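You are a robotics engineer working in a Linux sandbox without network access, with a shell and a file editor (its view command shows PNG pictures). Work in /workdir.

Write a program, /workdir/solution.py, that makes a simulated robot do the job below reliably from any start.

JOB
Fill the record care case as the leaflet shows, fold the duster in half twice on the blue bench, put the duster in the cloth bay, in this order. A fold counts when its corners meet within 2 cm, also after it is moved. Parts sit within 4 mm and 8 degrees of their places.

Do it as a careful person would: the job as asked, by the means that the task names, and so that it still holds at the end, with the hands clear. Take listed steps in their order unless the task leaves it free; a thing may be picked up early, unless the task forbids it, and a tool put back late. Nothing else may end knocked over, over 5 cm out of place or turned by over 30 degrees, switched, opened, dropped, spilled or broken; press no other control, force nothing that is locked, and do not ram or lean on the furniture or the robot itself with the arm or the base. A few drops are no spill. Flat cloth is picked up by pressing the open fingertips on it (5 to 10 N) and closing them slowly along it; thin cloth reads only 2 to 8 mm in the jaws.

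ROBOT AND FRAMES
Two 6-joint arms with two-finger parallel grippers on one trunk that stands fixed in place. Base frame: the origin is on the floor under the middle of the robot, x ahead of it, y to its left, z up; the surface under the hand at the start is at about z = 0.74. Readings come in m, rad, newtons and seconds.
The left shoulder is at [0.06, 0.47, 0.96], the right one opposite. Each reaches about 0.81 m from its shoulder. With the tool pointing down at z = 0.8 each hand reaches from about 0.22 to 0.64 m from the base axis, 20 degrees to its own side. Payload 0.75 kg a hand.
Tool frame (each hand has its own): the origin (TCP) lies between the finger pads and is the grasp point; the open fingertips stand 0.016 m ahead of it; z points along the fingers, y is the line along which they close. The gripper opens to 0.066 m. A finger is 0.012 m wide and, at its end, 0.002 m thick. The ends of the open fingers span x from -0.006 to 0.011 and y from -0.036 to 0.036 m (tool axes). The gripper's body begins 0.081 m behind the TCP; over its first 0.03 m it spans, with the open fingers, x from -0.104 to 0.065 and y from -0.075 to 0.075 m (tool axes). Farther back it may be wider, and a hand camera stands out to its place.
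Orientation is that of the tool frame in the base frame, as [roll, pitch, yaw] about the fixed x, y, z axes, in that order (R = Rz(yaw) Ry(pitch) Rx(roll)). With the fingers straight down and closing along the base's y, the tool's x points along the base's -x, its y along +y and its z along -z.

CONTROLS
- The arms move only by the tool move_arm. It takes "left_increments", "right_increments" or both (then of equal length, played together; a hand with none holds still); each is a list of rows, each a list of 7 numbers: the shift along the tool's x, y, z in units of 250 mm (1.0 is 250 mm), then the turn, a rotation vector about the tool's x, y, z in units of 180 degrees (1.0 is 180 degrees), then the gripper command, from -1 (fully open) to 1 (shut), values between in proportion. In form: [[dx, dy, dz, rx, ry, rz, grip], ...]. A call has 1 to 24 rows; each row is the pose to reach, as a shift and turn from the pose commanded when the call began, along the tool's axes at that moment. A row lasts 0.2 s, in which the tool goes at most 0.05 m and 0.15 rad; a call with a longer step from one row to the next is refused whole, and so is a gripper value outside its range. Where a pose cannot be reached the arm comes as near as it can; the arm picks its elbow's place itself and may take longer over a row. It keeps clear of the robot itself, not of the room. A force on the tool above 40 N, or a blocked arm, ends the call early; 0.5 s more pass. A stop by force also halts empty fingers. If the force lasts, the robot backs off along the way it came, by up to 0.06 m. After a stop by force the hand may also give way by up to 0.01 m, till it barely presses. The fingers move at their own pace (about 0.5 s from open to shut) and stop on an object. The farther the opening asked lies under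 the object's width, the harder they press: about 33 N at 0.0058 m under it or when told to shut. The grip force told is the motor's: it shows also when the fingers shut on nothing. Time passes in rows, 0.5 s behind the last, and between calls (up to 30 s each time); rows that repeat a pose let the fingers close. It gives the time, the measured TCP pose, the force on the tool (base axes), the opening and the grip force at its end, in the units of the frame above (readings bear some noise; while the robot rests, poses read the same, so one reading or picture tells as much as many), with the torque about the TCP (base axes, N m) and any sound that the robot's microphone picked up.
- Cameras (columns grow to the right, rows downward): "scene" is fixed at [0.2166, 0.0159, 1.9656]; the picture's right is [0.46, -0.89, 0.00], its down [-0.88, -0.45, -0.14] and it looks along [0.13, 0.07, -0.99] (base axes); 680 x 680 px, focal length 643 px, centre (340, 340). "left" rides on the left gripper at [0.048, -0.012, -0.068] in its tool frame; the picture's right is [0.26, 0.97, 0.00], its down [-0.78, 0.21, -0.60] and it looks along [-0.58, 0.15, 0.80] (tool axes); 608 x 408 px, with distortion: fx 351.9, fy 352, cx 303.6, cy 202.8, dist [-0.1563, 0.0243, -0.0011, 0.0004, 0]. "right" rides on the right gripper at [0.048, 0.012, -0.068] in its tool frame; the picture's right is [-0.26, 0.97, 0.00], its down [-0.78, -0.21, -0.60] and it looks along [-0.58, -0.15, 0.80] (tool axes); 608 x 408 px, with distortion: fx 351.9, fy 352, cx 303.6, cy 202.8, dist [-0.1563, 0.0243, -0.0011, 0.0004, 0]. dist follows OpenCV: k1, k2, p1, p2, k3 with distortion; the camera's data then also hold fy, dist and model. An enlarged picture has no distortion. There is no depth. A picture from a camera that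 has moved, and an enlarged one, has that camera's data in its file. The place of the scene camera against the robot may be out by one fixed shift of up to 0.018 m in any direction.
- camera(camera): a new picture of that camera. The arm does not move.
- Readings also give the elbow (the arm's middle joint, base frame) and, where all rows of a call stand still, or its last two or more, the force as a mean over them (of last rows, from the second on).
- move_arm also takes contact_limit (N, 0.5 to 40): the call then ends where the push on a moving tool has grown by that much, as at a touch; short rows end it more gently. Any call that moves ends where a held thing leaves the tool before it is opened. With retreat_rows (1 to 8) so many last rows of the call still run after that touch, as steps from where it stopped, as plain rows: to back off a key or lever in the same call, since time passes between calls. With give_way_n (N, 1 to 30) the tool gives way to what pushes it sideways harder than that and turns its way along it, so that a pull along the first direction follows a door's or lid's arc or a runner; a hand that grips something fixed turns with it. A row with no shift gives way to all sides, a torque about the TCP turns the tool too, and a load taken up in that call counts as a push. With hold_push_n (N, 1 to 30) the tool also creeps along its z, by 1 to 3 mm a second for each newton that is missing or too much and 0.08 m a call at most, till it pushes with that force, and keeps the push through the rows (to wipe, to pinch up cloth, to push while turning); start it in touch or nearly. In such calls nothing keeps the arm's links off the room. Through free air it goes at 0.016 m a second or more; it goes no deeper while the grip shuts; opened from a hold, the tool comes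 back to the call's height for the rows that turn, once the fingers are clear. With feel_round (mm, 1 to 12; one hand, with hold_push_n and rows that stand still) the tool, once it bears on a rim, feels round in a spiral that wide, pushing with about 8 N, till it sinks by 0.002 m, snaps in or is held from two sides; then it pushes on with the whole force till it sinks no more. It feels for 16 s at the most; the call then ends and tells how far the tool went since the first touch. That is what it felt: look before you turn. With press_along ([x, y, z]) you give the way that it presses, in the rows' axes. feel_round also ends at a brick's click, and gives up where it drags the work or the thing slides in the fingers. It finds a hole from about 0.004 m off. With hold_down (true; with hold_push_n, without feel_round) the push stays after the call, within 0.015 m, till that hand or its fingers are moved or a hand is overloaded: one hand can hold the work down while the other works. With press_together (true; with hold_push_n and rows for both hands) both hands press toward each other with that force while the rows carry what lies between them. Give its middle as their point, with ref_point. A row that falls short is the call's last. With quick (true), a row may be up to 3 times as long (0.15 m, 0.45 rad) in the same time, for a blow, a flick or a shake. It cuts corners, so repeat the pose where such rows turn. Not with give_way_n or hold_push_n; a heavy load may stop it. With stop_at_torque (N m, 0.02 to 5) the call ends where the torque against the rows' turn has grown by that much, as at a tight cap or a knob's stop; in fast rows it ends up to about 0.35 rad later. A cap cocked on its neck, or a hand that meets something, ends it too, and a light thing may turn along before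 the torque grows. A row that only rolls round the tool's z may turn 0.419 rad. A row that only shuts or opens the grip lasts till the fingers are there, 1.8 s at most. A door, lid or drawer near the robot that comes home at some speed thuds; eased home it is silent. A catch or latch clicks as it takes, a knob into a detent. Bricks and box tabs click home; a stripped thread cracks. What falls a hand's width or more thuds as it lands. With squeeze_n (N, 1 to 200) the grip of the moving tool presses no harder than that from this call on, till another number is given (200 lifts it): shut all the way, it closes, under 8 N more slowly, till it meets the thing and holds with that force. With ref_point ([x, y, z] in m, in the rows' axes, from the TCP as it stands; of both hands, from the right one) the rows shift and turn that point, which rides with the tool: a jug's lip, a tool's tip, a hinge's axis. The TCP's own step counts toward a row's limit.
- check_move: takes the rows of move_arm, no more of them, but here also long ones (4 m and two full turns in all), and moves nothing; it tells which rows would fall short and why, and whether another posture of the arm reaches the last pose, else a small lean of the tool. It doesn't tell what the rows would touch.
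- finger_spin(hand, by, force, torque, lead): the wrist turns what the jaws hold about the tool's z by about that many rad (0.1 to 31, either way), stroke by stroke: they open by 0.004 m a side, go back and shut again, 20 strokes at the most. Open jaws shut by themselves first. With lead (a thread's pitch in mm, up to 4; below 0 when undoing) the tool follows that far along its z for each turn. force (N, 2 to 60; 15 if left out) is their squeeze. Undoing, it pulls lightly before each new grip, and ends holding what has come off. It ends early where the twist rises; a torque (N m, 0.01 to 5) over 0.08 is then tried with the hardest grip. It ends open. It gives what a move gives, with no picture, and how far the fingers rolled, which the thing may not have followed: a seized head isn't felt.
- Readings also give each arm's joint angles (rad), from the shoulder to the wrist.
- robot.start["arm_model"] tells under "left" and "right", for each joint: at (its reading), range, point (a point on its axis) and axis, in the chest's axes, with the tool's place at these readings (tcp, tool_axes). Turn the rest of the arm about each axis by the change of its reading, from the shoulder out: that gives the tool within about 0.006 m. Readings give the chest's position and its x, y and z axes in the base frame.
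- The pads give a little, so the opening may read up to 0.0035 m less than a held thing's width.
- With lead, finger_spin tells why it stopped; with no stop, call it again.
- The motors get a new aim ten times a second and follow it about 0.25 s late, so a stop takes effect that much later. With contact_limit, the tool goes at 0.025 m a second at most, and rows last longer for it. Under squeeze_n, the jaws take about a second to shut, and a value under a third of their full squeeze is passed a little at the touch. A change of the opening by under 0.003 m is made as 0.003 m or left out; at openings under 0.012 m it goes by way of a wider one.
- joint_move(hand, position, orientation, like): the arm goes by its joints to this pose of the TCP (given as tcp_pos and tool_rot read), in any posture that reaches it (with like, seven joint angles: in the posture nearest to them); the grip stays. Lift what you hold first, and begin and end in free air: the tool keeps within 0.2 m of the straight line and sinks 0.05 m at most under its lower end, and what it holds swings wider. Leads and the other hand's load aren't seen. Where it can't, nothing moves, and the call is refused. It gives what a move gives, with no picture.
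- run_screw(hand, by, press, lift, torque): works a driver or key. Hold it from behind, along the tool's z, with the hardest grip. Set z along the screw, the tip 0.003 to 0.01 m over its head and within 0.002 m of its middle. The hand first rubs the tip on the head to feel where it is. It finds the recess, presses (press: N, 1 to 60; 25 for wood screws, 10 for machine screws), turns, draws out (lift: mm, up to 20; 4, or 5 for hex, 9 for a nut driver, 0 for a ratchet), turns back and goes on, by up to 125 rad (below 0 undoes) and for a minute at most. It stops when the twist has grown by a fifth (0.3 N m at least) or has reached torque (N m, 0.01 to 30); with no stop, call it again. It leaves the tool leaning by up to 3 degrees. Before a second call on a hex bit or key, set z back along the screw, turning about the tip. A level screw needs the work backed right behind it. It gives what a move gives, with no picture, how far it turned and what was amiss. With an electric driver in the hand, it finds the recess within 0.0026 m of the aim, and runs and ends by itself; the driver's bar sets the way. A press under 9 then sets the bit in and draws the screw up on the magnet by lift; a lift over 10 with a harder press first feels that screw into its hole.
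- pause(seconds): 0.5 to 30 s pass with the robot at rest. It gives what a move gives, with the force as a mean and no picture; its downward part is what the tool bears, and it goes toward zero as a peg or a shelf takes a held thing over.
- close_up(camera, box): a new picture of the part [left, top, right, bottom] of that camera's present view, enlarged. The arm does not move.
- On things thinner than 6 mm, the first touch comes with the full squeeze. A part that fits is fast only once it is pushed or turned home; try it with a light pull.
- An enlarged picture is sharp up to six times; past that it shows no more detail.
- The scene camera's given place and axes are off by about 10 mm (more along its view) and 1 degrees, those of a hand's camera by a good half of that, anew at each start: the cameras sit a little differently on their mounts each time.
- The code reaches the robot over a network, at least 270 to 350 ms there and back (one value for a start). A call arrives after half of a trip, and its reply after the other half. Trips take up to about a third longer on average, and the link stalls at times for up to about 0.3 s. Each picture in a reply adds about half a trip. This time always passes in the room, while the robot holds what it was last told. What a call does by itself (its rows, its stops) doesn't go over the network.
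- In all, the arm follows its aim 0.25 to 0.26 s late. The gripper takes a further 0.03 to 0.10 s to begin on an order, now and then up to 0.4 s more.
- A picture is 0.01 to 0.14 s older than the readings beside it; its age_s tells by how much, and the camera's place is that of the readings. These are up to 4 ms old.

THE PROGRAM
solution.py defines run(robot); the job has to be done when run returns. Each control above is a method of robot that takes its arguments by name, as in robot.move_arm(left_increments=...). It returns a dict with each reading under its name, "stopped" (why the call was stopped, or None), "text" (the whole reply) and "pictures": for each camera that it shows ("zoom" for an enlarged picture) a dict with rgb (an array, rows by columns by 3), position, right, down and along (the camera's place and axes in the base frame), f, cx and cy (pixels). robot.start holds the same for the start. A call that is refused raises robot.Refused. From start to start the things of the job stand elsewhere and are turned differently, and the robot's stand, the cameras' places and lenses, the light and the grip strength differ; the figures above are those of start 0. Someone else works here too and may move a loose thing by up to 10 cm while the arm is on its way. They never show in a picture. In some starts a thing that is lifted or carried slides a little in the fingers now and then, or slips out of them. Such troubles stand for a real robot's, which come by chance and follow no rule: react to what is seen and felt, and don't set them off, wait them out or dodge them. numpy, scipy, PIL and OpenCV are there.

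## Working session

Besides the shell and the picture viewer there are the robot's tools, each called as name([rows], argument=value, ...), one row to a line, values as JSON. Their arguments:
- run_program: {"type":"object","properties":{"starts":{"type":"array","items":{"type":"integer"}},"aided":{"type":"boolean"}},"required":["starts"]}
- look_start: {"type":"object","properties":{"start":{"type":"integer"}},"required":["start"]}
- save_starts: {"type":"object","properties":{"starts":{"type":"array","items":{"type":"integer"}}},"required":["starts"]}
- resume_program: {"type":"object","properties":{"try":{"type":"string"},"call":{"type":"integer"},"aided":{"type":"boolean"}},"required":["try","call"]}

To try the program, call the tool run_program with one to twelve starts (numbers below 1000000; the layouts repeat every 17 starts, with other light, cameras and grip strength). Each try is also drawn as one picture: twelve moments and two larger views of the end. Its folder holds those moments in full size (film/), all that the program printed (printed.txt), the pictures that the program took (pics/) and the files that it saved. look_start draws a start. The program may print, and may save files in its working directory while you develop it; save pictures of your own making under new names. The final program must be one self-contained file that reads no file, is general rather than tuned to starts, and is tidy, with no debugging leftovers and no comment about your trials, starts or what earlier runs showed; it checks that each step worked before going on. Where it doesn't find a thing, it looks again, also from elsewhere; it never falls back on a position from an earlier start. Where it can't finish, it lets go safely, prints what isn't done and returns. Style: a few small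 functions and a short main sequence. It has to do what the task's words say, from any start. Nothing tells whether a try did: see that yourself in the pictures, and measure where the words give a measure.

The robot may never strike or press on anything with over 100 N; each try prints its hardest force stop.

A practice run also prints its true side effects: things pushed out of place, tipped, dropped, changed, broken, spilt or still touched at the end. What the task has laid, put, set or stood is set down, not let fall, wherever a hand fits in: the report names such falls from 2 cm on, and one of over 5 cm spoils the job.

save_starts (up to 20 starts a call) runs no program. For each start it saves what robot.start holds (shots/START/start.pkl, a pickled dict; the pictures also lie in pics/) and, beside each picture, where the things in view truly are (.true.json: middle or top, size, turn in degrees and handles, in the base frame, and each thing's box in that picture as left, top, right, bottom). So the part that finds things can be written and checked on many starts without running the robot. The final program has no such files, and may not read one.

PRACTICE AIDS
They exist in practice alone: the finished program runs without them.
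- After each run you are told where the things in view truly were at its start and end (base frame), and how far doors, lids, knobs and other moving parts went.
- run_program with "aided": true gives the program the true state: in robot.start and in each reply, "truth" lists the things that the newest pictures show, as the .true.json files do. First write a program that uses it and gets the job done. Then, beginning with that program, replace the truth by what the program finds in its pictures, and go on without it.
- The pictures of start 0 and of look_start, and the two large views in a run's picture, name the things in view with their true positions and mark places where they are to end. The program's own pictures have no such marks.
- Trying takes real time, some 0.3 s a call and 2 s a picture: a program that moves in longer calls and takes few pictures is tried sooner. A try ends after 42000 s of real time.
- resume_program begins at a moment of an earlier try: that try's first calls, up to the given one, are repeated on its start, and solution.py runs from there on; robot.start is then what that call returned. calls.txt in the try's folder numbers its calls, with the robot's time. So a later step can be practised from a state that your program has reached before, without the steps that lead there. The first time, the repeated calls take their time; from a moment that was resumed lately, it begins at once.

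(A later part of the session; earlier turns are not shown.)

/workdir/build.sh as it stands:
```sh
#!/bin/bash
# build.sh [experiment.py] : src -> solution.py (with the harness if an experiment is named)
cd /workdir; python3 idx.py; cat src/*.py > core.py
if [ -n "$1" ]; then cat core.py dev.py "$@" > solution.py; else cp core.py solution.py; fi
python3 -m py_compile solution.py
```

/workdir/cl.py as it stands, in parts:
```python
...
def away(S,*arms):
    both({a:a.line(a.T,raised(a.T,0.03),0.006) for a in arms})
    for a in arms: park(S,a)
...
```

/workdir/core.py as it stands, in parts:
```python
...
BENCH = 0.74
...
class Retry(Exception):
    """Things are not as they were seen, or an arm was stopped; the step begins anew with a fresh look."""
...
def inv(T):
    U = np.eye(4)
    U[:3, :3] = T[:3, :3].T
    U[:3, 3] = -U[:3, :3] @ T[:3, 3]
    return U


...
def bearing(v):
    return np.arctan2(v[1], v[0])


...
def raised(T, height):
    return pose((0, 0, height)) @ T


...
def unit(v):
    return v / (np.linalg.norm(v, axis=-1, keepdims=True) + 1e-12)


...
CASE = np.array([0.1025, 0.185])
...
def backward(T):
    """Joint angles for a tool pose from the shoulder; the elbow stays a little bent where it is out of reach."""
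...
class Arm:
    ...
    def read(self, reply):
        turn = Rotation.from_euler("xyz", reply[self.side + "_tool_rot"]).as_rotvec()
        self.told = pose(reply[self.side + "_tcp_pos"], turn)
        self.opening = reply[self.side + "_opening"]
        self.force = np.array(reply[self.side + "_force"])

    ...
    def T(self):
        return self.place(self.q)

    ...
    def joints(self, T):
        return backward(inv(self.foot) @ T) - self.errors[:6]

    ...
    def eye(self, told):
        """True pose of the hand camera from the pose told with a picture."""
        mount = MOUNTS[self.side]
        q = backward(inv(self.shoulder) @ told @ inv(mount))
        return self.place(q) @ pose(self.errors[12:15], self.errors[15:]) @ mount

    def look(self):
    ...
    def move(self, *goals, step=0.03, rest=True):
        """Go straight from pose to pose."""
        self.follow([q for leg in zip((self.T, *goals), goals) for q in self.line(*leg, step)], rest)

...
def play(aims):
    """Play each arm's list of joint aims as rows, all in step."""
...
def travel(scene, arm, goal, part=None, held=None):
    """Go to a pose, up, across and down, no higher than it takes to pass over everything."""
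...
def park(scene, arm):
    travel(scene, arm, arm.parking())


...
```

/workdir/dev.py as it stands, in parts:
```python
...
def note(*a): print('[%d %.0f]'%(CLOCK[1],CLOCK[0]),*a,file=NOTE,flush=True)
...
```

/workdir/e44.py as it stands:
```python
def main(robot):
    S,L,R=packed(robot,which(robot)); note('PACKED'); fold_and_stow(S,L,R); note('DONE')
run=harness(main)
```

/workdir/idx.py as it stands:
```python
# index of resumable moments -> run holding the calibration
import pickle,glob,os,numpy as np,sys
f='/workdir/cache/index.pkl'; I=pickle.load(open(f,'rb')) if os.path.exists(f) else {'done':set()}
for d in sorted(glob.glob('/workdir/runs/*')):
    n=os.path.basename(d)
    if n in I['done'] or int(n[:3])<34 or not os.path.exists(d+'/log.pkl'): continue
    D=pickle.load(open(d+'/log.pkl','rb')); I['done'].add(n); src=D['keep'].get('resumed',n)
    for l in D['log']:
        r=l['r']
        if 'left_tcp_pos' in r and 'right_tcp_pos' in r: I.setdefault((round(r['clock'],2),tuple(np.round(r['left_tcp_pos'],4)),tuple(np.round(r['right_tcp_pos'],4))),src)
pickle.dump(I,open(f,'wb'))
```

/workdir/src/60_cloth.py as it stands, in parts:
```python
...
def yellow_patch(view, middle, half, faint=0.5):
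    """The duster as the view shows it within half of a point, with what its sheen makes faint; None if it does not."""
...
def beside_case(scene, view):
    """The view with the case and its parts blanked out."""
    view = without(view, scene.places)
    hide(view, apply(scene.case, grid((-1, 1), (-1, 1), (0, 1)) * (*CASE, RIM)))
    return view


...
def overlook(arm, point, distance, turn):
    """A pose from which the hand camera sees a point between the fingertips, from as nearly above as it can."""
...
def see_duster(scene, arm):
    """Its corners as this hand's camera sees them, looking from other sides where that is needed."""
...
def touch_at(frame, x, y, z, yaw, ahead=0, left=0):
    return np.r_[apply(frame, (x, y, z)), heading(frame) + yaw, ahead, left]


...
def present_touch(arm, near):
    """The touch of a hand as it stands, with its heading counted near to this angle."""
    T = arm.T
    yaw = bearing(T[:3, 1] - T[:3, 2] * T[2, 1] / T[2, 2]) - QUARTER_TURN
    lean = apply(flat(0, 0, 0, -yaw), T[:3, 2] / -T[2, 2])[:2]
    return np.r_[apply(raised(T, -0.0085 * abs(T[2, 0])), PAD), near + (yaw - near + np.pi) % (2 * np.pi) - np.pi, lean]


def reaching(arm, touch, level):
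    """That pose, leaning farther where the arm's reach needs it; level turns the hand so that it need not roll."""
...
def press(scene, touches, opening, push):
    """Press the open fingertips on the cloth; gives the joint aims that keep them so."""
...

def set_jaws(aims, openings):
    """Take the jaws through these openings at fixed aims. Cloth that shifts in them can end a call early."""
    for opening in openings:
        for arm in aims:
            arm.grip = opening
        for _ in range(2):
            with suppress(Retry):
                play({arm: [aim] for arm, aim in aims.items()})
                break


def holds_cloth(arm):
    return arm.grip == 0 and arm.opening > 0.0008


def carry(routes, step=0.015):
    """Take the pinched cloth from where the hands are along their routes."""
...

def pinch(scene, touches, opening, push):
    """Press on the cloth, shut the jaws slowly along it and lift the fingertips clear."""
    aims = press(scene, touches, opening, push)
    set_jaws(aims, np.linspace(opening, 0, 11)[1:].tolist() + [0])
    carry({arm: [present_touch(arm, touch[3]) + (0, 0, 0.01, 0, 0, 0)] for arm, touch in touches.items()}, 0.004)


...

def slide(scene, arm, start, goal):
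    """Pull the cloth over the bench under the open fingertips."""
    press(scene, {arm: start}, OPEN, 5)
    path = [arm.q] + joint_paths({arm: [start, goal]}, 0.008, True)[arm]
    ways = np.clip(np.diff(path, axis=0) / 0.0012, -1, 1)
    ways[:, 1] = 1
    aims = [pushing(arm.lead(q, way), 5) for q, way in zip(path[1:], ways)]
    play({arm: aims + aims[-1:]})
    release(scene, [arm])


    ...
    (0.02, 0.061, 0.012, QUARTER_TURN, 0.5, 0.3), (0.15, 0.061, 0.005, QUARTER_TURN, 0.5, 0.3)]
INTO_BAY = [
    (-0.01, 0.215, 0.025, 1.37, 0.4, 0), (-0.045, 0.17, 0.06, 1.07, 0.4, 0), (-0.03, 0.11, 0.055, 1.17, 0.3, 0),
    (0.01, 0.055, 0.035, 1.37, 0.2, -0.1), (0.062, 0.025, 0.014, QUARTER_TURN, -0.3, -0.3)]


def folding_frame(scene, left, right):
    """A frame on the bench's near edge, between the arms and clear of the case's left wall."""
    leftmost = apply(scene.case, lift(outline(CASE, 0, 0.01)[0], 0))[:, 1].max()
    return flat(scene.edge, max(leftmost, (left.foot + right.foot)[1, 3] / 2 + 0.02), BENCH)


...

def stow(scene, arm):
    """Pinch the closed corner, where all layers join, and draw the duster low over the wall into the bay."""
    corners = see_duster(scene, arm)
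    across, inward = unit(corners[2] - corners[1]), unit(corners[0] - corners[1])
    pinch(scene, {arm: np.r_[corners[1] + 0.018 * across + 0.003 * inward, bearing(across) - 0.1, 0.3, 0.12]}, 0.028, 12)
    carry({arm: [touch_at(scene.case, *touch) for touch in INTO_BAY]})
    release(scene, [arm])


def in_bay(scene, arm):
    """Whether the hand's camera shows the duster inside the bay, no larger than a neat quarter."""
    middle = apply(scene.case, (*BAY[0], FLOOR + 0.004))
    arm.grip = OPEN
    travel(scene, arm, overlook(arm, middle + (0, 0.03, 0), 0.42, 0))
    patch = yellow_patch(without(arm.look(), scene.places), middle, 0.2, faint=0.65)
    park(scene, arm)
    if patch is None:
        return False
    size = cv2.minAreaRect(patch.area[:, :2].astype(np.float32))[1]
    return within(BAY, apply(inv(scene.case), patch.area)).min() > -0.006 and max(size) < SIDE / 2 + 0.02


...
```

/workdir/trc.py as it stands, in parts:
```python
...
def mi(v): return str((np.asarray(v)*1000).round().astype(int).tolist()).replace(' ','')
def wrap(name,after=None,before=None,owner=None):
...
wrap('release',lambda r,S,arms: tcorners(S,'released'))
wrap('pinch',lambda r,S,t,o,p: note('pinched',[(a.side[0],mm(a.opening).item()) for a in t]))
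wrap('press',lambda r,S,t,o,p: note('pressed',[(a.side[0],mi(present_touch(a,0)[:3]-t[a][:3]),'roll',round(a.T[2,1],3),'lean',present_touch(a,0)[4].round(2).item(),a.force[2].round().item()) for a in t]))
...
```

View /workdir/v/a.png

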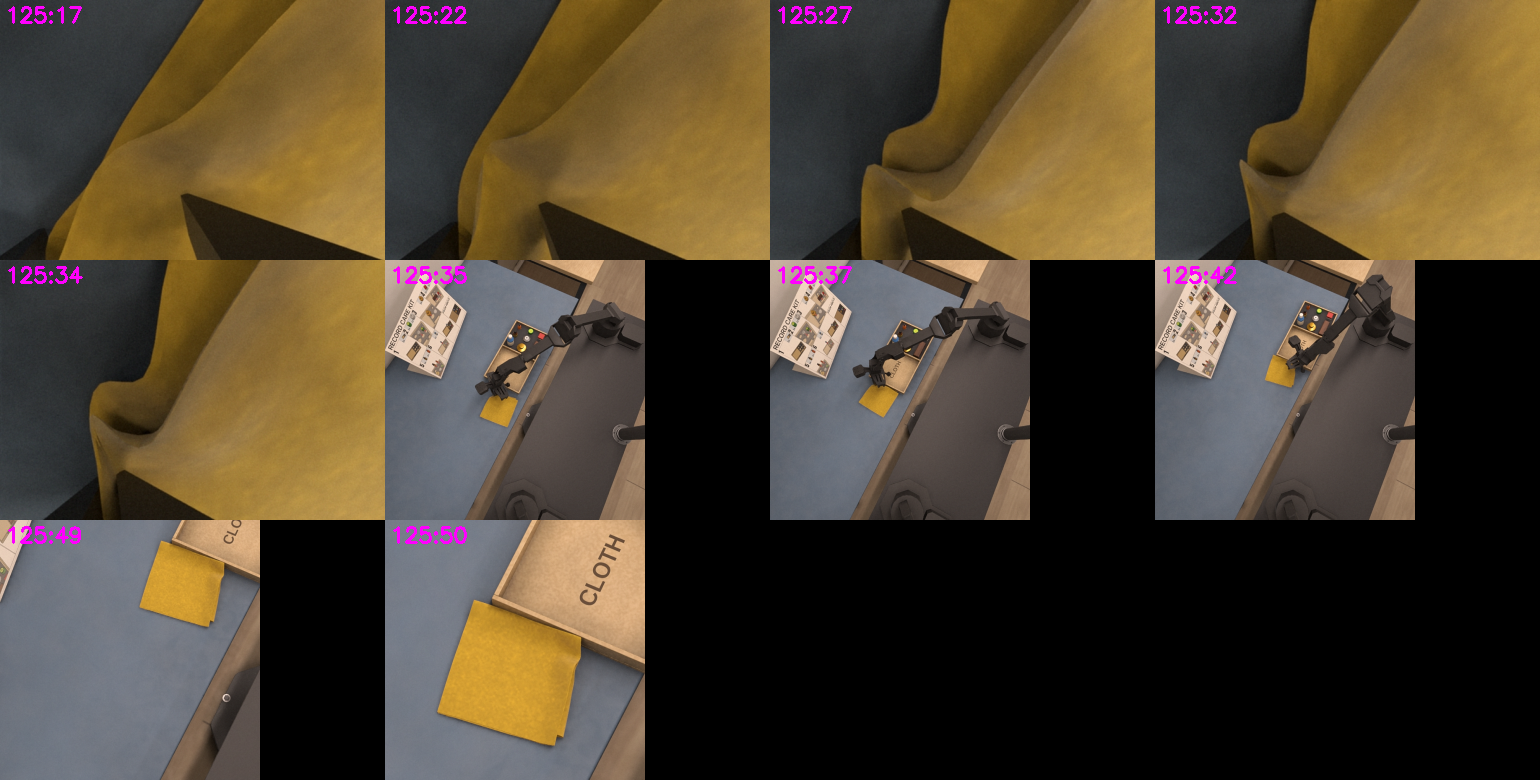

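```bash
cd /workdir
cp -r src bak/src_125 && python3 - <<'EOF'
s=open('/workdir/src/60_cloth.py').read()
a=s.index('def set_jaws'); b=s.index('def holds_cloth')
s=s[:a]+'''def set_jaws(aims, opening):
    """Take the jaws to this opening at these aims. Cloth that shifts in them can end a call early."""
    for arm in aims:
        arm.grip = opening
    for _ in range(2):
        with suppress(Retry):
            return play({arm: [aim] for arm, aim in aims.items()})


'''+s[b:]
a=s.index('def pinch('); b=s.index('def slide')
s=s[:a]+'''def pinch(scene, touches, opening, push, creep=0):
    """Press on the cloth, shut the jaws slowly along it while the touches creep by so much, and lift the tips clear."""
    aims = press(scene, touches, opening, push)
    ways = {arm: arm.joints(reaching(arm, touch + creep, True)) - arm.joints(reaching(arm, touch, True)) for arm, touch in touches.items()}
    for share in [*np.linspace(0.1, 1, 10), 1]:
        set_jaws({arm: aim + share * ways[arm] for arm, aim in aims.items()}, opening * (1 - share))
    carry({arm: [present_touch(arm, touch[3]) + (0, 0, 0.01, 0, 0, 0)] for arm, touch in touches.items()}, 0.004)


def release(scene, arms):
    """Open the jaws slowly where they are, and take the hands away."""
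    aims = {arm: backward(inv(arm.shoulder) @ arm.aim) for arm in arms if arm.grip == 0}
    for opening in (0.008, 0.014, 0.02):
        set_jaws(aims, opening)
    for arm in arms:
        arm.move(raised(arm.T, 0.04), step=0.006)
    for arm in arms:
        park(scene, arm)


'''+s[b:]
a=s.index('INTO_BAY = ['); b=s.index('def folding_frame')
s=s[:a]+'''INTO_BAY = [
    (0.04, 0.222, 0.052, 0.75, 0.3, 0.3), (0.076, 0.16, 0.052, 0.44, 0.3, 0.3), (0.073, 0.095, 0.036, 0, 0.3, 0.2),
    (0.035, 0.05, 0.02, -0.35, 0.3, 0.2), (-0.052, 0.028, 0.014, -0.62, 0.3, 0.2)]


'''+s[b:]
a=s.index('def stow('); b=s.index('def in_bay')
s=s[:a]+'''def corner_tip(scene, arm, guess, inward):
    """Where a corner's tip is, from two close views, as it may stand up."""
    crossings, points = [], []
    for turn in (-0.6, 0.4):
        travel(scene, arm, overlook(arm, guess + 0.01 * inward, 0.18, turn))
        view = arm.look()
        patch = yellow_patch(beside_case(scene, view), guess + 0.03 * inward, 0.07)
        if patch is None:
            raise Retry("the duster's corner is not where it was")
        depths = patch.area @ inward
        points.append(patch.area[depths < depths.min() + 0.001].mean(0))
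        ray = unit(points[-1] - view.T[:3, 3])
        crossings.append(np.eye(3) - np.outer(ray, ray))
    return np.r_[np.linalg.solve(sum(crossings), sum(map(np.dot, crossings, points)))[:2], BENCH]


def stow(scene, arm):
    """Take the closed corner, where all layers join, and draw the duster in a curve over the wall into the bay.
    One finger holds the layers down; the other, a little lower, sweeps the corner up against it."""
    corners = see_duster(scene, arm)
    inward = unit(corners[3] - corners[1])
    ahead, tip = np.cross(inward, (0, 0, 1)), corner_tip(scene, arm, corners[1], inward)
    touch = np.r_[tip + 0.013 * inward + 0.007 * ahead, bearing(ahead), 0.2, 0.05]
    pinch(scene, {arm: touch}, 0.03, 20, np.r_[0.017 * inward, 0, 0, 0.07])
    carry({arm: [touch_at(scene.case, *touch) for touch in INTO_BAY]}, 0.01)
    release(scene, [arm])


'''+s[b:]
open('/workdir/src/60_cloth.py','w').write(s)
t=open('/workdir/trc.py').read()
t=t.replace("wrap('pinch',lambda r,S,t,o,p:","wrap('pinch',lambda r,S,t,o,p,c=0:")
t+='''wrap('corner_tip',lambda r,S,a,g,i: note('tip',mi(r-g)))
def _pj(r,S,t,o,p,c=0): [S.robot.close_up(camera=a.side,box=[200,0,500,225]) for a in t]
wrap('pinch',_pj)
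'''
open('/workdir/trc.py','w').write(t)
EOF
./build.sh trc.py e44.py; cat sc.sh; grep -n "def travel" -A32 src/*.py | cut -d- -f3- | cut -c1-170
```

```text
#!/bin/bash
# sc.sh RUN : cloth summary
for d in /workdir/runs/$1*; do echo "== $(basename $d) packing: $(grep -c PLAN $d/notes.txt) moves, $(grep -c 'SINK False' $d/notes.txt) misses, retries: $(grep 'RETRY' $d/notes.txt | grep -v 'RETRY cloth' | sed -E 's/.*RETRY //; s/Retry\(//; s/ open.*//' | cut -c1-50 | tr '\n' ';')"
sed -n '/PACKED/,$p' $d/notes.txt | grep -E "^\[.*(PACKED|slide|pinched|TRUE|RETRY|REPLY|IN_BAY|DONE)" | grep -v "left the tool" | awk '/slide/{s=1; printf "slide; "; next} /TRUE/&&s{s=0; next} {print}' | sed -E "s/^\[([0-9]+) [0-9]+\]/\1/; s/TRUE (released|END) .* d /\1 /; s/[(),']//g; s/  +/ /g" | cut -c1-100 | tr '\n' ';'; echo; grep -E "Error|\.Unfinished|\.Retry" $d/notes.txt | cut -c1-150; done
src/50_pack.py:8:def travel(scene, arm, goal, part=None, held=None):
    """Go to a pose, up, across and down, no higher than it takes to pass over everything."""
    points = hand_points(round(arm.grip if part is None else part.width, 3))
    if part is not None:
        points = np.vstack([points, apply(held, part.mesh[::2, ::3]).reshape(-1, 3)])
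    start, pace, arm.trim = arm.T, 1 / (1 + 0.5 * arm.load), np.zeros(6)
    room = 0.012 if part is None else SLIDE
    for level in BENCH + np.arange(0.015, 0.25, 0.012):
        ends = [raised(T, max(level - apply(T, points)[:, 2].min(), 0)) for T in (start, goal)]
        path = sweep(*map(arm.joints, ends), pace)
        between = [arm.place(q) for q in np.linspace(arm.joints(ends[0]), path[-1], int(3 * len(path) * pace) + 2)]
        if all(scene.clearance(cloud, [part]) > room and cloud[:, 2].min() > BENCH + room for cloud in (apply(T, points) for T in between)):
            break
    arm.follow(arm.line(start, ends[0], 0.015 * pace) + path + arm.line(ends[1], goal, 0.015 * pace))


def park(scene, arm):
    travel(scene, arm, arm.parking())


def survey(scene, arms):
    """Look where everything stands; what the fixed camera does not show is looked for with the hands' cameras."""
    view = scene.zoom(apply(scene.case, (0.15, 0, 0)), 0.38)
    scene.find_case(view)
    scene.find_leaflet(view)
    scene.find_bare(view)
    missing = scene.find_parts(view, PARTS)
    if missing:
        raise Unfinished("the %s was not found" % missing[0].name)


def see_part(scene, arm, part, guess):
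    """The part on its surface as the hand camera sees it now."""
```

```bash
cd /workdir && cat src/35_scene.py src/50_pack.py
```

```text
# ---------------------------------------------------------------- what stands where

SURE, LIKELY = 1.1, 0.85  # least match for a part to count as seen: anywhere, and where it is expected
UPRIGHT = np.cos(np.radians(8))


def hide(view, points, hidden=1):
    """Mark what lies in and just round these points' outline as not seen, or as seen."""
    pixels = np.clip(view.project(points.reshape(-1, 3)), -3000, 3000).astype(np.int32)
    hull = cv2.convexHull(pixels)
    cv2.fillConvexPoly(view.hidden, hull, hidden)
    cv2.polylines(view.hidden, [hull], True, hidden, 5 if hidden else 13)


def without(view, places):
    """A copy of the view in which these parts are blanked out."""
    other = copy(view)
    other.hidden = view.hidden.copy()
    for part, T in places.items():
        hide(other, apply(T, part.mesh))
    return other


def blue_map(view, xs, ys):
    """Where the view shows the bare bench, on a grid."""
    pixels = view.project(lift(grid(xs, ys), BENCH)).reshape(len(xs), len(ys), 2)
    return ((np.abs(view.tints(pixels)) < (0.08, 0.08, 0.4)).all(-1) & view.shows(pixels)).astype(np.uint8)


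def bench_edge(view, case):
    """How far ahead of the robot the bench begins."""
    xs = np.arange(0.1, 0.5, 0.002)
    blue = cv2.morphologyEx(blue_map(view, xs, case[1, 3] + np.arange(-0.2, 0.7, 0.004)), cv2.MORPH_OPEN, np.ones((7, 5)))
    return np.quantile(xs[blue.argmax(0)][blue.any(0)], 0.7)


class Scene:
    """The case, the parts and the leaflet, as the fixed camera shows them once it is levelled on the case."""

    def __init__(self, robot):
        self.robot, self.places = robot, {}
        self.whole = View(robot.camera(camera="scene")["pictures"]["scene"])
        guess = match_case(self.whole, (0.45, -0.1), 0.45, np.radians(np.arange(-180, 180, 4)))
        view = self.zoom(guess[:3, 3], 0.23)
        seen, share, _ = fit_case(view, guess, sigma=(0.02, 0.02, 0.02, 0.02, 0.02, 0.1))
        if share < 0.6:
            raise Unfinished("the case was not found")
        self.case = flat(seen[0, 3], seen[1, 3], BENCH, heading(seen))
        self.whole.T = self.case @ inv(seen) @ view.T
        self.edge = bench_edge(self.whole, self.case)

    def zoom(self, point, half):
        """An enlarged picture of what lies within half of a point."""
        size = np.array(self.whole.rgb.shape[1::-1])
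        reach = min(half * self.whole.focal[0] / np.linalg.norm(point - self.whole.T[:3, 3]), size.min() / 2 - 2)
        middle = np.clip(self.whole.project(np.asarray(point)), reach, size - reach)
        box = np.r_[middle - reach, middle + reach].round().astype(int).tolist()
        view = View(self.robot.close_up(camera="scene", box=box)["pictures"]["zoom"])
        view.T = self.whole.T
        return view

    def pocket(self, part):
        return self.case @ flat(*POCKETS[part.name][0], FLOOR, np.pi / 2)

    def seated(self, part):
        if part not in self.places:
            return False
        off = inv(self.pocket(part)) @ self.places[part]
        return np.linalg.norm(off[:3, 3]) < 0.0035 and off[2, 2] > UPRIGHT and (part.round or np.cos(part.symmetry * heading(off)) > 0.85)

    def find_case(self, view):
        """Follow the case if it has been moved, with the parts in it."""
        planar, before = (0.01, 0.01, 1e-5, 1e-5, 1e-5, 0.05), self.case
        case, share, _ = fit_case(without(view, self.places), before, planar, (6, 4, 2.5, 1.5))
        if share < 0.6:
            guess = match_case(view, before[:2, 3], 0.16, heading(before) + np.radians(np.arange(-60, 61, 3)))
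            case, share, _ = fit_case(view, guess, planar)
        if share < 0.4:
            raise Unfinished("the case was not found")
        self.case = case
        for part, T in self.places.items():
            if support(before, T[:3, 3]) > BENCH:
                self.places[part] = case @ inv(before) @ T

    def find_leaflet(self, view):
        """The outline of the leaflet on the bench: the largest patch of paper beyond the case."""
        cell, self.leaflet = 0.004, None
        xs, ys = np.arange(0.3, 1.0, cell), self.case[1, 3] + np.arange(-0.6, 0.6, cell)
        points = lift(grid(xs, ys), BENCH)
        pixels = view.project(points).reshape(len(xs), len(ys), 2)
        tints = view.tints(pixels)
        paper = (tints[..., 2] > 0.25) & (np.abs(tints[..., :2] - (0.2, -0.25)) < (0.1, 0.15)).all(-1) & view.shows(pixels)
        paper &= (outside(CASE, 0.04, apply(inv(self.case), points)) > 0).reshape(paper.shape)
        paper = cv2.morphologyEx(paper.astype(np.uint8), cv2.MORPH_CLOSE, np.ones((3, 3)))
        cv2.drawContours(paper, cv2.findContours(paper, cv2.RETR_EXTERNAL, cv2.CHAIN_APPROX_NONE)[0], -1, 1, -1)
        paper = cv2.morphologyEx(paper, cv2.MORPH_OPEN, cv2.getStructuringElement(cv2.MORPH_ELLIPSE, (13, 13)))
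        patches = cv2.findContours(paper, cv2.RETR_EXTERNAL, cv2.CHAIN_APPROX_NONE)[0]
        if patches:
            self.leaflet = ConvexHull(max(patches, key=cv2.contourArea)[:, 0, ::-1] * cell + (xs[0], ys[0])).equations

    def find_bare(self, view):
        """Spots with nothing but blue bench round them."""
        cell = 0.004
        xs, ys = np.arange(0.2, 0.75, cell), self.case[1, 3] + np.arange(-0.5, 0.5, cell)
        blue = cv2.erode(blue_map(view, xs, ys), np.ones((21, 21)), borderValue=0)
        self.bare = lift(grid(xs[::6], ys[::6]), BENCH)[blue[::6, ::6].ravel() > 0]

    def off_leaflet(self, points):
        return np.ones(len(points)) if self.leaflet is None else (lift(points[:, :2], 1) @ self.leaflet.T).max(1)

    def find_part(self, view, part):
        """Its pose, looked for where it was, then upright elsewhere, then toppled; None if it is not seen."""
        others = {other: T for other, T in self.places.items() if other is not part}

        def free(points):
            gaps = [np.linalg.norm(points[:, :2] - apply(T, other.middle)[:2], axis=1) - 0.015 for other, T in others.items()]
            return np.min(gaps + [self.off_leaflet(points)], axis=0) > 0

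        def fit(T):
            sunk = T[2, 2] > UPRIGHT and within(TRAY, apply(inv(self.case), T[:3, 3])) > 0 and T[2, 3] < BENCH + FOAM - 0.003
            return fit_part(view, part.sunk() if sunk else part, T, 0.003 if sunk else 0.006)

        fits = [fit(self.places[part])] if part in self.places else []
        for upright in (True, False):
            if not any(match > SURE for _, match in fits):
                fits += map(fit, search_part(view, part, self.case, free, upright))
        T, match = max(fits, key=lambda pair: pair[1], default=(None, 0))
        expected = part in self.places and np.linalg.norm((T - self.places[part])[:3, 3]) < 0.008
        return T if match > (LIKELY if expected else SURE) else None

    def find_parts(self, view, parts):
        """Note where these parts are; gives those that the view does not show."""
        missing = []
        for part in parts:
            T = self.find_part(view, part)
            if T is None:
                missing.append(part)
            else:
                self.places[part] = T
        return missing

    def clearance(self, points, ignore=()):
        """The least distance from these points to the case's walls, the leaflet and the parts."""
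        local = apply(inv(self.case), points)
        walls = np.max([outside(CASE, 0, local), within(TRAY, local), within(BAY, local), local[:, 2] - RIM], axis=0)
        gaps = [walls.min(), (self.off_leaflet(points) + 0.3 * local[:, 2]).min() - 0.008]
        return min(gaps + [part.distance(apply(inv(T), points)).min() for part, T in self.places.items() if part not in ignore])


# ---------------------------------------------------------------- packing the case

SLIDE = 0.02  # room under a carried part, as it may slide down in the fingers


def travel(scene, arm, goal, part=None, held=None):
    """Go to a pose, up, across and down, no higher than it takes to pass over everything."""
    points = hand_points(round(arm.grip if part is None else part.width, 3))
    if part is not None:
        points = np.vstack([points, apply(held, part.mesh[::2, ::3]).reshape(-1, 3)])
    start, pace, arm.trim = arm.T, 1 / (1 + 0.5 * arm.load), np.zeros(6)
    room = 0.012 if part is None else SLIDE
    for level in BENCH + np.arange(0.015, 0.25, 0.012):
        ends = [raised(T, max(level - apply(T, points)[:, 2].min(), 0)) for T in (start, goal)]
        path = sweep(*map(arm.joints, ends), pace)
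        between = [arm.place(q) for q in np.linspace(arm.joints(ends[0]), path[-1], int(3 * len(path) * pace) + 2)]
        if all(scene.clearance(cloud, [part]) > room and cloud[:, 2].min() > BENCH + room for cloud in (apply(T, points) for T in between)):
            break
    arm.follow(arm.line(start, ends[0], 0.015 * pace) + path + arm.line(ends[1], goal, 0.015 * pace))


def park(scene, arm):
    travel(scene, arm, arm.parking())


def survey(scene, arms):
    """Look where everything stands; what the fixed camera does not show is looked for with the hands' cameras."""
    view = scene.zoom(apply(scene.case, (0.15, 0, 0)), 0.38)
    scene.find_case(view)
    scene.find_leaflet(view)
    scene.find_bare(view)
    missing = scene.find_parts(view, PARTS)
    if missing:
        raise Unfinished("the %s was not found" % missing[0].name)


def see_part(scene, arm, part, guess):
    """The part on its surface as the hand camera sees it now."""
    T, match = fit_part(arm.look(), part, guess, 0.004, rise=0.001)
    if match < LIKELY or np.linalg.norm(T[:3, 3] - guess[:3, 3]) > 0.008:
        raise Retry("the %s is not where it was" % part.name)
    return T


def see_held(view, arm, part, held):
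    """The part in the tool frame, also where it has slid up or down in the fingers."""
    view, points = without(view, {}), apply(held, part.mesh).reshape(-1, 3)
    hide(view, apply(arm.T, points[np.abs(points[:, 1]) < part.width / 2 + 0.002]), 0)
    tilt = 0.06 if part.long else 0.015
    steady = fit_part(view, part, arm.T @ held, 0.002, tilt, rise=0.001)
    slides = [fit_part(view, part, raised(arm.T @ held, z), 0.0015, tilt, rise=0.003) for z in np.arange(-0.02, 0.01, 0.004)]
    slid = max(slides, key=lambda fit: fit[1])
    return inv(arm.T) @ (slid if slid[1] > steady[1] + 0.15 else steady)[0]


def see_case(scene, view, guess, places):
    """The case as the hand camera sees it now, if enough of it shows beside these parts."""
    view = without(view, places)
    if len(edge_pixels(view, case_edges, guess)[0]) < 60:
        return guess
    case, share, _ = fit_case(view, guess, (0.003, 0.003, 0.002, 0.006, 0.006, 0.01), (12, 8, 5, 3, 2, 2))
    if share < 0.5:
        raise Retry("the case is not where it was")
    return case


def take(scene, part, grasp):
    """Shut the jaws on a part, looking at it again on the way."""
    arm, place = grasp.arm, scene.places[part]
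    relative, arm.grip = inv(place) @ grasp.T, grasp.opening
    rise = apply(place, part.mesh)[..., 2].max() + 0.012 - apply(grasp.T, hand_points(OPEN))[:, 2].min()
    backs = [pose(rise * (np.array([0, 0, 1]) - share * np.r_[grasp.T[:2, 2], 0])) for share in (1, 0.5, 0)]
    back = max(backs, key=lambda back: min(hand_room(scene, blend(np.eye(4), back, k) @ grasp.T, grasp.opening, part) for k in (0.3, 0.6, 1)).clip(max=0.007))
    travel(scene, arm, back @ grasp.T)
    seen = see_part(scene, arm, part, place)
    T = raised(seen, place[2, 3] - seen[2, 3]) @ relative
    arm.settle(back @ T, blend(np.eye(4), back, 0.7) @ T, 0.002)
    arm.settle(blend(np.eye(4), back, 0.7) @ T, T, 0.0018)
    arm.stay([part.width + 0.004, 0, 0, 0])
    if abs(arm.opening - part.width) > 0.005:
        raise Retry("the jaws missed the %s" % part.name)
    arm.load = part.load
    return inv(arm.T) @ T @ grasp.held


def let_go(scene, arm, part):
    arm.load = 0.0
    arm.follow([arm.q])
    arm.stay([part.width + 2 * EASE] * 3)
    arm.move(raised(arm.T, 0.035), step=0.008)


def set_down(scene, arm, part, held, goal):
    """Stand the held part on the bench or in the bay."""
    travel(scene, arm, raised(goal, SLIDE) @ inv(held), part, held)
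    T = goal @ inv(see_held(arm.look(), arm, part, held))
    arm.lower(raised(T, 0.012), raised(T, -0.001))
    scene.places[part] = goal
    let_go(scene, arm, part)


def drag(scene, arm, part, held, goal):
    """Slide the held part over the bench."""
    arm.load = part.load / 2
    try:
        arm.move(pose(np.r_[(goal - arm.T @ held)[:2, 3], 0]) @ arm.T, step=0.004)
    finally:
        scene.places[part] = arm.T @ held
    let_go(scene, arm, part)


def nearest_turn(part, goal, T):
    """The goal, turned about its axis as much like T as the part's shape allows."""
    turn, step = heading(inv(goal) @ T), 2 * np.pi / part.symmetry
    return goal @ flat(0, 0, 0, turn if part.round else step * np.round(turn / step))


def shifted(T, ahead, aside, up):
    """The tool pose T shifted on the level, across and along its closing line, and up."""
    left = unit(T[:3, 1] * (1, 1, 0))
    return pose(ahead * np.cross(left, (0, 0, 1)) + aside * left + (0, 0, up)) @ T


def sink(arm, T, bottom):
    """Lower a part into its pocket, from where T has it on the floor; tells whether it went in.

    One that catches with its edge tips in; it is then pushed on toward its lower end.
    """
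    if arm.lower(raised(T, DEPTH + 0.01), raised(T, DEPTH - 0.0055))[2] > 0.003:
        return False
    return any(arm.lower(shifted(T, ahead, 0, DEPTH - 0.0055 + abs(ahead)), shifted(T, ahead / 2, 0, bottom))[2] < 0.0035
               for ahead in (0, 0.0025, -0.0025))


def insert(scene, arm, part, held, goal):
    """Bring the held part over its pocket by what the hand camera sees, and feel round till it goes in."""
    case, local = scene.case, inv(scene.case) @ goal
    others = {other: inv(case) @ T for other, T in scene.places.items() if other is not part}
    travel(scene, arm, raised(goal, DEPTH + SLIDE) @ inv(held), part, held)
    for ahead, aside in np.array([(3, 0), (11, 0), (-6, 0), (3, 9), (3, -9), (3, 0), (19, 0), (-14, 0)]) / 10000:
        view = arm.look()
        held = see_held(view, arm, part, held)
        case = see_case(scene, view, case, {**{other: case @ T for other, T in others.items()}, part: arm.T @ held})
        T = shifted(nearest_turn(part, case @ local, arm.T @ held) @ inv(held), ahead, aside, 0)
        arm.settle(raised(T, DEPTH + 0.015), raised(T, DEPTH + 0.004), 0.0006)
        tips = apply(inv(case) @ T, hand_points(round(part.width, 3)))[:, 2].min()
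        if sink(arm, T, max(FOAM + 0.0005 - tips, -0.001)):
            scene.places[part] = goal
            return let_go(scene, arm, part)
        arm.move(raised(T, DEPTH + 0.012), step=0.004)
    raise Retry("the %s does not go in" % part.name)


def withdraw(scene, arm, part, held):
    """After a step has failed: stand a part that is still held where it was, and park the hand."""
    if held is not None and abs(arm.opening - part.width) < 0.005:
        T = scene.places[part] @ inv(held)
        if np.linalg.norm((arm.T - T)[:2, 3]) > 0.008:
            travel(scene, arm, raised(T, SLIDE), part, held)
        arm.move(T, step=0.003)
    let_go(scene, arm, part)
    park(scene, arm)
    arm.jump(arm.parking())


def pack(scene, arms):
    """Put the parts in their pockets, in the order of the leaflet."""
    for _ in range(40):
        survey(scene, arms)
        waiting = [part for part in PARTS if not scene.seated(part)]
        if not waiting:
            return
        move, held = plan_move(scene, arms, waiting[0]), None
        try:
            held = take(scene, move.part, move.grasp)
            move.put(scene, move.grasp.arm, move.part, held, move.goal)
            park(scene, move.grasp.arm)
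        except Retry:
            withdraw(scene, move.grasp.arm, move.part, held)
    raise Unfinished("the %s is not in its pocket" % waiting[0].name)
```

```bash
cd /workdir && cat e41.py tr.py | head -70; ./build.sh tr.py trc.py e41.py
```

```text
def main(robot):
    S,L,R=setup(robot); pack(S,[L,R]); note('PACKED'); fold_and_stow(S,L,R); note('DONE')
run=harness(main)

# tracing wrappers
def short(p): return ''.join(w[0] for w in p.name.split())
def mm(v): return (np.asarray(v)*1000).round(1)
def wrap(name,after=None,before=None,owner=None):
    f=getattr(owner,name) if owner else globals()[name]
    def g(*a,**k):
        if before: before(*a,**k)
        r=f(*a,**k)
        if after: after(r,*a,**k)
        return r
    if owner: setattr(owner,name,g)
    else: globals()[name]=g
FITS=KEEP.setdefault('fits',[]); LAST={}
def terr(a,p,T):
    if not a.robot.last.get('truth'): return ''
    t=[t for t in a.robot.last['truth'] if t['name']==p.name]
    if not t: return 'nt'
    if 'W' not in LAST: LAST['W']=KEEP['case']@inv(flat(0.4,-0.355 if thing(a.robot,'blue bench')['top'][1]<0 else -0.155,BENCH))
    c=apply(LAST['W'],t[0]['centre']); e=apply(T,p.middle)-c; y=yaw_tool(a); KEEP.setdefault('truth',[]).append((CLOCK[1],p.name,c,t[0],a.T)); return 'TRUE-ERR',mm(apply(flat(0,0,0,-y),e)).tolist()
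def yaw_tool(a): u=np.cross(a.T[:3,1],(0,0,1)); return np.arctan2(u[1],u[0])
def tiltof(T): return np.degrees(np.arccos(np.clip(abs(T[2,2]),0,1))).round(1)
wrap('plan_move',lambda r,S,arms,p: note('PLAN',short(r.part),r.put.__name__,r.grasp.arm.side,'cost %.2f'%r.cost,'tilt',tiltof(r.grasp.T),'at',mm(S.places[r.part][:2,3]),'to',mm(r.goal[:3,3]),'q',np.degrees(r.grasp.arm.joints(r.goal@inv(r.grasp.held))).round()))
def _fp(r,v,p,T,*a,**k):
    LAST['m']=max(r[1],LAST.get('m',0)) if LAST.get('n')==v.n else r[1]; LAST['n']=v.n
wrap('fit_part',_fp)
wrap('see_part',lambda r,S,a,p,g: (FITS.append((LAST['n'],p.name,r)),note(' see_part',mm((r-g)[:3,3]),'m %.2f'%LAST['m'],*terr(a,p,r))))
wrap('see_held',lambda r,v,a,p,h: (FITS.append((v.n,p.name,a.T@r)),note(' held',mm((a.T@r-a.T@h)[:3,3]),'tilt',tiltof(a.T@r),'m %.2f'%LAST['m'],'open',a.opening,*terr(a,p,a.T@r),'prior',*terr(a,p,a.T@h)[1:])))
wrap('fit_case',lambda r,*a,**k: LAST.update(share=r[1]))
wrap('see_case',lambda r,S,v,g,pl: (FITS.append((v.n,'case',r)),note(' case',mm(apply(r,(0,-0.1,0))-apply(g,(0,-0.1,0))),'tilt',tiltof(r),'share %.2f'%LAST['share'])))
wrap('move',lambda r,a,*g,**k: note('  move',mm((a.T-g[-1])[:3,3]),'z',mm(a.T[2,3]-BENCH),'F',a.force),owner=Arm)
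wrap('stay',lambda r,a,g,**k: note('  jaws',mm(g[-1]),mm(a.opening)),owner=Arm)
def _sv(r,S,arms):
    KEEP.setdefault('places',{})[[v.n for v in VIEWS if v.meta['f']>700][-1]]=(S.case,{p.name:T for p,T in S.places.items()})
    note('SURVEY',[(short(p),mm((inv(S.pocket(p))@S.places[p])[:2,3]).tolist()) for p in PARTS if support(S.case,S.places[p][:3,3])>BENCH],'case',mm(S.case[:2,3]),np.degrees(heading(S.case)).round(1))
wrap('survey',_sv)

wrap('withdraw',before=lambda S,a,p,h: note('RETRY',short(p),repr(sys.exc_info()[1])[:110],'open',a.opening,traceback.extract_tb(sys.exc_info()[2])[1].name if sys.exc_info()[2] else ''))
wrap('lower',lambda r,a,s,g,*k,**kw: note('  lower',mm(r),'z',mm(a.T[2,3]-BENCH),'F',a.force),owner=Arm)
wrap('sink',lambda r,*a: note('SINK',r))
```

run_program(starts=[60,61,62,63,64,65], aided=true)

```text
start 60: the program ran to its end; ended at 1120 s after 431 calls; force stops 0; side effects: none; picture: runs/126_start60/film.png
truly, at the start (base frame, m): wash bottle middle [0.633, -0.164, 0.788], turned -69.0 degrees; stylus fluid bottle middle [0.696, -0.206, 0.771], turned -76.0 degrees; stylus brush middle [0.576, -0.208, 0.761], turned -60.0 degrees; record weight middle [0.643, -0.058, 0.762], turned -104.0 degrees; single adapter middle [0.543, -0.125, 0.754], turned -114.0 degrees; bubble level middle [0.55, -0.278, 0.753], turned -62.0 degrees; record brush middle [0.564, 0.064, 0.755], turned -78.0 degrees; spare stylus pod middle [0.644, -0.343, 0.756], turned -113.0 degrees; duster middle [0.47, 0.271, 0.742], its own corners [[0.301, 0.39, 0.741], [0.341, 0.115, 0.741], [0.637, 0.146, 0.741], [0.594, 0.439, 0.741]], 98% lying open; blue bench top [0.625, 0.1, 0.74], turned -90.0 degrees; cloth bay top [0.4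, -0.071, 0.746], turned -90.0 degrees
truly, at the end (base frame, m): wash bottle middle [0.466, -0.202, 0.794], turned -24.0 degrees; stylus fluid bottle middle [0.467, -0.257, 0.777], turned -30.0 degrees; stylus brush middle [0.466, -0.31, 0.767], turned 1.0 degrees; record weight middle [0.4, -0.205, 0.768], turned -73.0 degrees; single adapter middle [0.401, -0.264, 0.76], turned -55.0 degrees; bubble level middle [0.4, -0.313, 0.759], turned 28.0 degrees; record brush middle [0.335, -0.224, 0.761], turned -90.0 degrees; spare stylus pod middle [0.334, -0.31, 0.762], turned 179.0 degrees; duster middle [0.416, -0.084, 0.749], its own corners [[0.496, -0.036, 0.763], [0.493, -0.032, 0.765], [0.494, -0.029, 0.766], [0.496, -0.035, 0.765]], 26% lying open; blue bench top [0.625, 0.1, 0.74], turned -90.0 degrees; cloth bay top [0.4, -0.071, 0.746], turned -90.0 degrees
<run_path>.Unfinished: the duster does not lie folded in its bay

start 61: the program ran to its end; ended at 1002 s after 378 calls; force stops 0; side effects: none; picture: runs/126_start61/film.png
truly, at the start (base frame, m): wash bottle middle [0.626, -0.09, 0.788], turned -96.0 degrees; stylus fluid bottle middle [0.606, -0.249, 0.771], turned -94.0 degrees; stylus brush middle [0.486, -0.365, 0.761], turned -86.0 degrees; record weight middle [0.555, -0.09, 0.762], turned -82.0 degrees; single adapter middle [0.629, -0.157, 0.754], turned -88.0 degrees; bubble level middle [0.549, -0.235, 0.753], turned -74.0 degrees; record brush middle [0.542, 0.041, 0.755], turned -88.0 degrees; spare stylus pod middle [0.611, -0.318, 0.756], turned -96.0 degrees; duster middle [0.47, 0.271, 0.742], its own corners [[0.301, 0.39, 0.741], [0.341, 0.115, 0.741], [0.637, 0.146, 0.741], [0.594, 0.438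, 0.741]], 98% lying open; blue bench top [0.625, 0.1, 0.74], turned -90.0 degrees; cloth bay top [0.4, -0.071, 0.746], turned -90.0 degrees; record care case middle [0.4, -0.155, 0.755], turned -90.0 degrees
truly, at the end (base frame, m): wash bottle middle [0.467, -0.201, 0.794], turned -52.0 degrees; stylus fluid bottle middle [0.467, -0.256, 0.777], turned -109.0 degrees; stylus brush middle [0.467, -0.309, 0.767], turned -85.0 degrees; record weight middle [0.401, -0.205, 0.768], turned -53.0 degrees; single adapter middle [0.401, -0.263, 0.76], turned 152.0 degrees; bubble level middle [0.4, -0.313, 0.759], turned 16.0 degrees; record brush middle [0.335, -0.225, 0.761], turned -90.0 degrees; spare stylus pod middle [0.335, -0.31, 0.762], turned 0.0 degrees; duster middle [0.403, -0.081, 0.752], its own corners [[0.466, -0.017, 0.747], [0.48, -0.016, 0.748], [0.481, -0.013, 0.747], [0.465, -0.013, 0.747]], 25% lying open; blue bench top [0.625, 0.1, 0.74], turned -90.0 degrees; cloth bay top [0.4, -0.071, 0.746], turned -90.0 degrees

start 62: the program ran to its end; ended at 1023 s after 392 calls; force stops 0; side effects: none; picture: runs/126_start62/film.png
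truly, at the start (base frame, m): wash bottle middle [0.615, -0.135, 0.788], turned -82.0 degrees; stylus fluid bottle middle [0.616, -0.207, 0.771], turned -72.0 degrees; stylus brush middle [0.572, -0.339, 0.761], turned -104.0 degrees; record weight middle [0.55, -0.083, 0.762], turned -79.0 degrees; single adapter middle [0.558, -0.165, 0.754], turned -93.0 degrees; bubble level middle [0.545, -0.278, 0.753], turned -67.0 degrees; record brush middle [0.564, 0.022, 0.755], turned -92.0 degrees; spare stylus pod middle [0.611, -0.286, 0.756], turned -49.0 degrees; duster middle [0.47, 0.271, 0.742], its own corners [[0.301, 0.39, 0.741], [0.341, 0.115, 0.741], [0.637, 0.146, 0.741], [0.594, 0.439, 0.741]], 98% lying open; blue bench top [0.625, 0.1, 0.74], turned -90.0 degrees; cloth bay top [0.4, -0.071, 0.746], turned -90.0 degrees
truly, at the end (base frame, m): wash bottle middle [0.467, -0.199, 0.794], turned -112.0 degrees; stylus fluid bottle middle [0.467, -0.255, 0.777], turned -118.0 degrees; stylus brush middle [0.468, -0.308, 0.767], turned -29.0 degrees; record weight middle [0.4, -0.204, 0.768], turned -34.0 degrees; single adapter middle [0.401, -0.263, 0.76], turned -52.0 degrees; bubble level middle [0.4, -0.312, 0.759], turned 7.0 degrees; record brush middle [0.335, -0.225, 0.761], turned 90.0 degrees; spare stylus pod middle [0.336, -0.308, 0.762], turned 0.0 degrees; duster middle [0.382, -0.067, 0.75], its own corners [[0.447, 0.004, 0.747], [0.437, 0.013, 0.75], [0.436, 0.015, 0.749], [0.45, 0.009, 0.748]], 25% lying open; blue bench top [0.625, 0.1, 0.74], turned -90.0 degrees; cloth bay top [0.4, -0.07, 0.746], turned -90.0 degrees

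start 63: the program ran to its end; ended at 457 s after 171 calls; force stops 0; side effects: none; picture: runs/126_start63/film.png
truly, at the start (base frame, m): wash bottle middle [0.63, -0.158, 0.788], turned -56.0 degrees; stylus fluid bottle middle [0.603, -0.238, 0.771], turned -107.0 degrees; stylus brush middle [0.643, -0.224, 0.761], turned -90.0 degrees; record weight middle [0.63, -0.063, 0.762], turned -98.0 degrees; single adapter middle [0.547, -0.183, 0.754], turned -65.0 degrees; bubble level middle [0.534, -0.263, 0.753], turned -95.0 degrees; record brush middle [0.571, 0.073, 0.755], turned -97.0 degrees; spare stylus pod middle [0.634, -0.311, 0.756], turned -86.0 degrees; duster middle [0.47, 0.271, 0.742], its own corners [[0.301, 0.39, 0.741], [0.341, 0.115, 0.741], [0.637, 0.146, 0.741], [0.594, 0.438, 0.741]], 98% lying open; blue bench top [0.625, 0.1, 0.74], turned -90.0 degrees; cloth bay top [0.4, -0.071, 0.746], turned -90.0 degrees
truly, at the end (base frame, m): wash bottle middle [0.63, -0.158, 0.788], turned -56.0 degrees; stylus fluid bottle middle [0.603, -0.238, 0.771], turned -107.0 degrees; stylus brush middle [0.643, -0.224, 0.761], turned -90.0 degrees; record weight middle [0.4, -0.204, 0.768], turned -53.0 degrees; single adapter middle [0.4, -0.265, 0.76], turned 9.0 degrees; bubble level middle [0.399, -0.314, 0.759], turned -4.0 degrees; record brush middle [0.333, -0.225, 0.761], turned -90.0 degrees; spare stylus pod middle [0.334, -0.309, 0.762], turned 0.0 degrees; duster middle [0.47, 0.271, 0.742], its own corners [[0.301, 0.39, 0.741], [0.341, 0.115, 0.741], [0.637, 0.146, 0.741], [0.594, 0.438, 0.741]], 98% lying open; blue bench top [0.625, 0.1, 0.74], turned -90.0 degrees; cloth bay top [0.4, -0.071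, 0.746], turned -90.0 degrees
<run_path>.Unfinished: the record brush is out of reach

start 64: the program ran to its end; ended at 1080 s after 421 calls; force stops 0; side effects: none; picture: runs/126_start64/film.png
truly, at the start (base frame, m): wash bottle middle [0.638, -0.094, 0.788], turned -111.0 degrees; stylus fluid bottle middle [0.619, -0.221, 0.771], turned -73.0 degrees; stylus brush middle [0.531, -0.366, 0.761], turned -85.0 degrees; record weight middle [0.562, -0.07, 0.762], turned -89.0 degrees; single adapter middle [0.553, -0.191, 0.754], turned -86.0 degrees; bubble level middle [0.539, -0.275, 0.753], turned -87.0 degrees; record brush middle [0.565, 0.021, 0.755], turned -96.0 degrees; spare stylus pod middle [0.662, -0.292, 0.756], turned -109.0 degrees; duster middle [0.47, 0.271, 0.742], its own corners [[0.301, 0.39, 0.741], [0.341, 0.115, 0.741], [0.637, 0.146, 0.741], [0.594, 0.438, 0.741]], 98% lying open; blue bench top [0.625, 0.1, 0.74], turned -90.0 degrees; cloth bay top [0.4, -0.071, 0.746], turned -90.0 degrees; record care case middle [0.4, -0.155, 0.755], turned -90.0 degrees
truly, at the end (base frame, m): wash bottle middle [0.466, -0.2, 0.794], turned -36.0 degrees; stylus fluid bottle middle [0.467, -0.256, 0.777], turned -117.0 degrees; stylus brush middle [0.467, -0.309, 0.767], turned 35.0 degrees; record weight middle [0.4, -0.204, 0.768], turned -59.0 degrees; single adapter middle [0.399, -0.263, 0.76], turned 18.0 degrees; bubble level middle [0.399, -0.313, 0.759], turned 0.0 degrees; record brush middle [0.335, -0.224, 0.761], turned -90.0 degrees; spare stylus pod middle [0.335, -0.309, 0.762], turned -179.0 degrees; duster middle [0.408, -0.077, 0.751], its own corners [[0.496, -0.03, 0.757], [0.483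, -0.02, 0.752], [0.484, -0.02, 0.752], [0.493, -0.026, 0.756]], 26% lying open; blue bench top [0.625, 0.1, 0.74], turned -90.0 degrees; cloth bay top [0.4, -0.071, 0.746], turned -90.0 degrees

start 65: the program ran to its end; ended at 1119 s after 418 calls; force stops 0; side effects: none; picture: runs/126_start65/film.png
truly, at the start (base frame, m): wash bottle middle [0.625, -0.059, 0.788], turned -72.0 degrees; stylus fluid bottle middle [0.605, -0.256, 0.771], turned -117.0 degrees; stylus brush middle [0.532, -0.353, 0.761], turned -94.0 degrees; record weight middle [0.547, -0.085, 0.762], turned -90.0 degrees; single adapter middle [0.579, -0.169, 0.754], turned -84.0 degrees; bubble level middle [0.556, -0.246, 0.753], turned -100.0 degrees; record brush middle [0.548, 0.013, 0.755], turned -105.0 degrees; spare stylus pod middle [0.615, -0.315, 0.756], turned -105.0 degrees; duster middle [0.47, 0.271, 0.742], its own corners [[0.301, 0.39, 0.741], [0.341, 0.115, 0.741], [0.637, 0.146, 0.741], [0.594, 0.438, 0.741]], 98% lying open; blue bench top [0.625, 0.1, 0.74], turned -90.0 degrees; cloth bay top [0.4, -0.071, 0.746], turned -90.0 degrees; record care case middle [0.4, -0.155, 0.755], turned -90.0 degrees
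truly, at the end (base frame, m): wash bottle middle [0.466, -0.2, 0.794], turned 32.0 degrees; stylus fluid bottle middle [0.467, -0.255, 0.777], turned -133.0 degrees; stylus brush middle [0.467, -0.308, 0.767], turned 26.0 degrees; record weight middle [0.401, -0.203, 0.768], turned -60.0 degrees; single adapter middle [0.401, -0.262, 0.76], turned -26.0 degrees; bubble level middle [0.401, -0.311, 0.759], turned 8.0 degrees; record brush middle [0.335, -0.224, 0.761], turned -90.0 degrees; spare stylus pod middle [0.335, -0.309, 0.762], turned -90.0 degrees; duster middle [0.401, -0.073, 0.751], its own corners [[0.467, 0.0, 0.747], [0.46, 0.003, 0.749], [0.461, 0.002, 0.748], [0.461, 0.001, 0.747]], 26% lying open; blue bench top [0.625, 0.1, 0.74], turned -90.0 degrees; cloth bay top [0.4, -0.07, 0.746], turned -90.0 degrees
```

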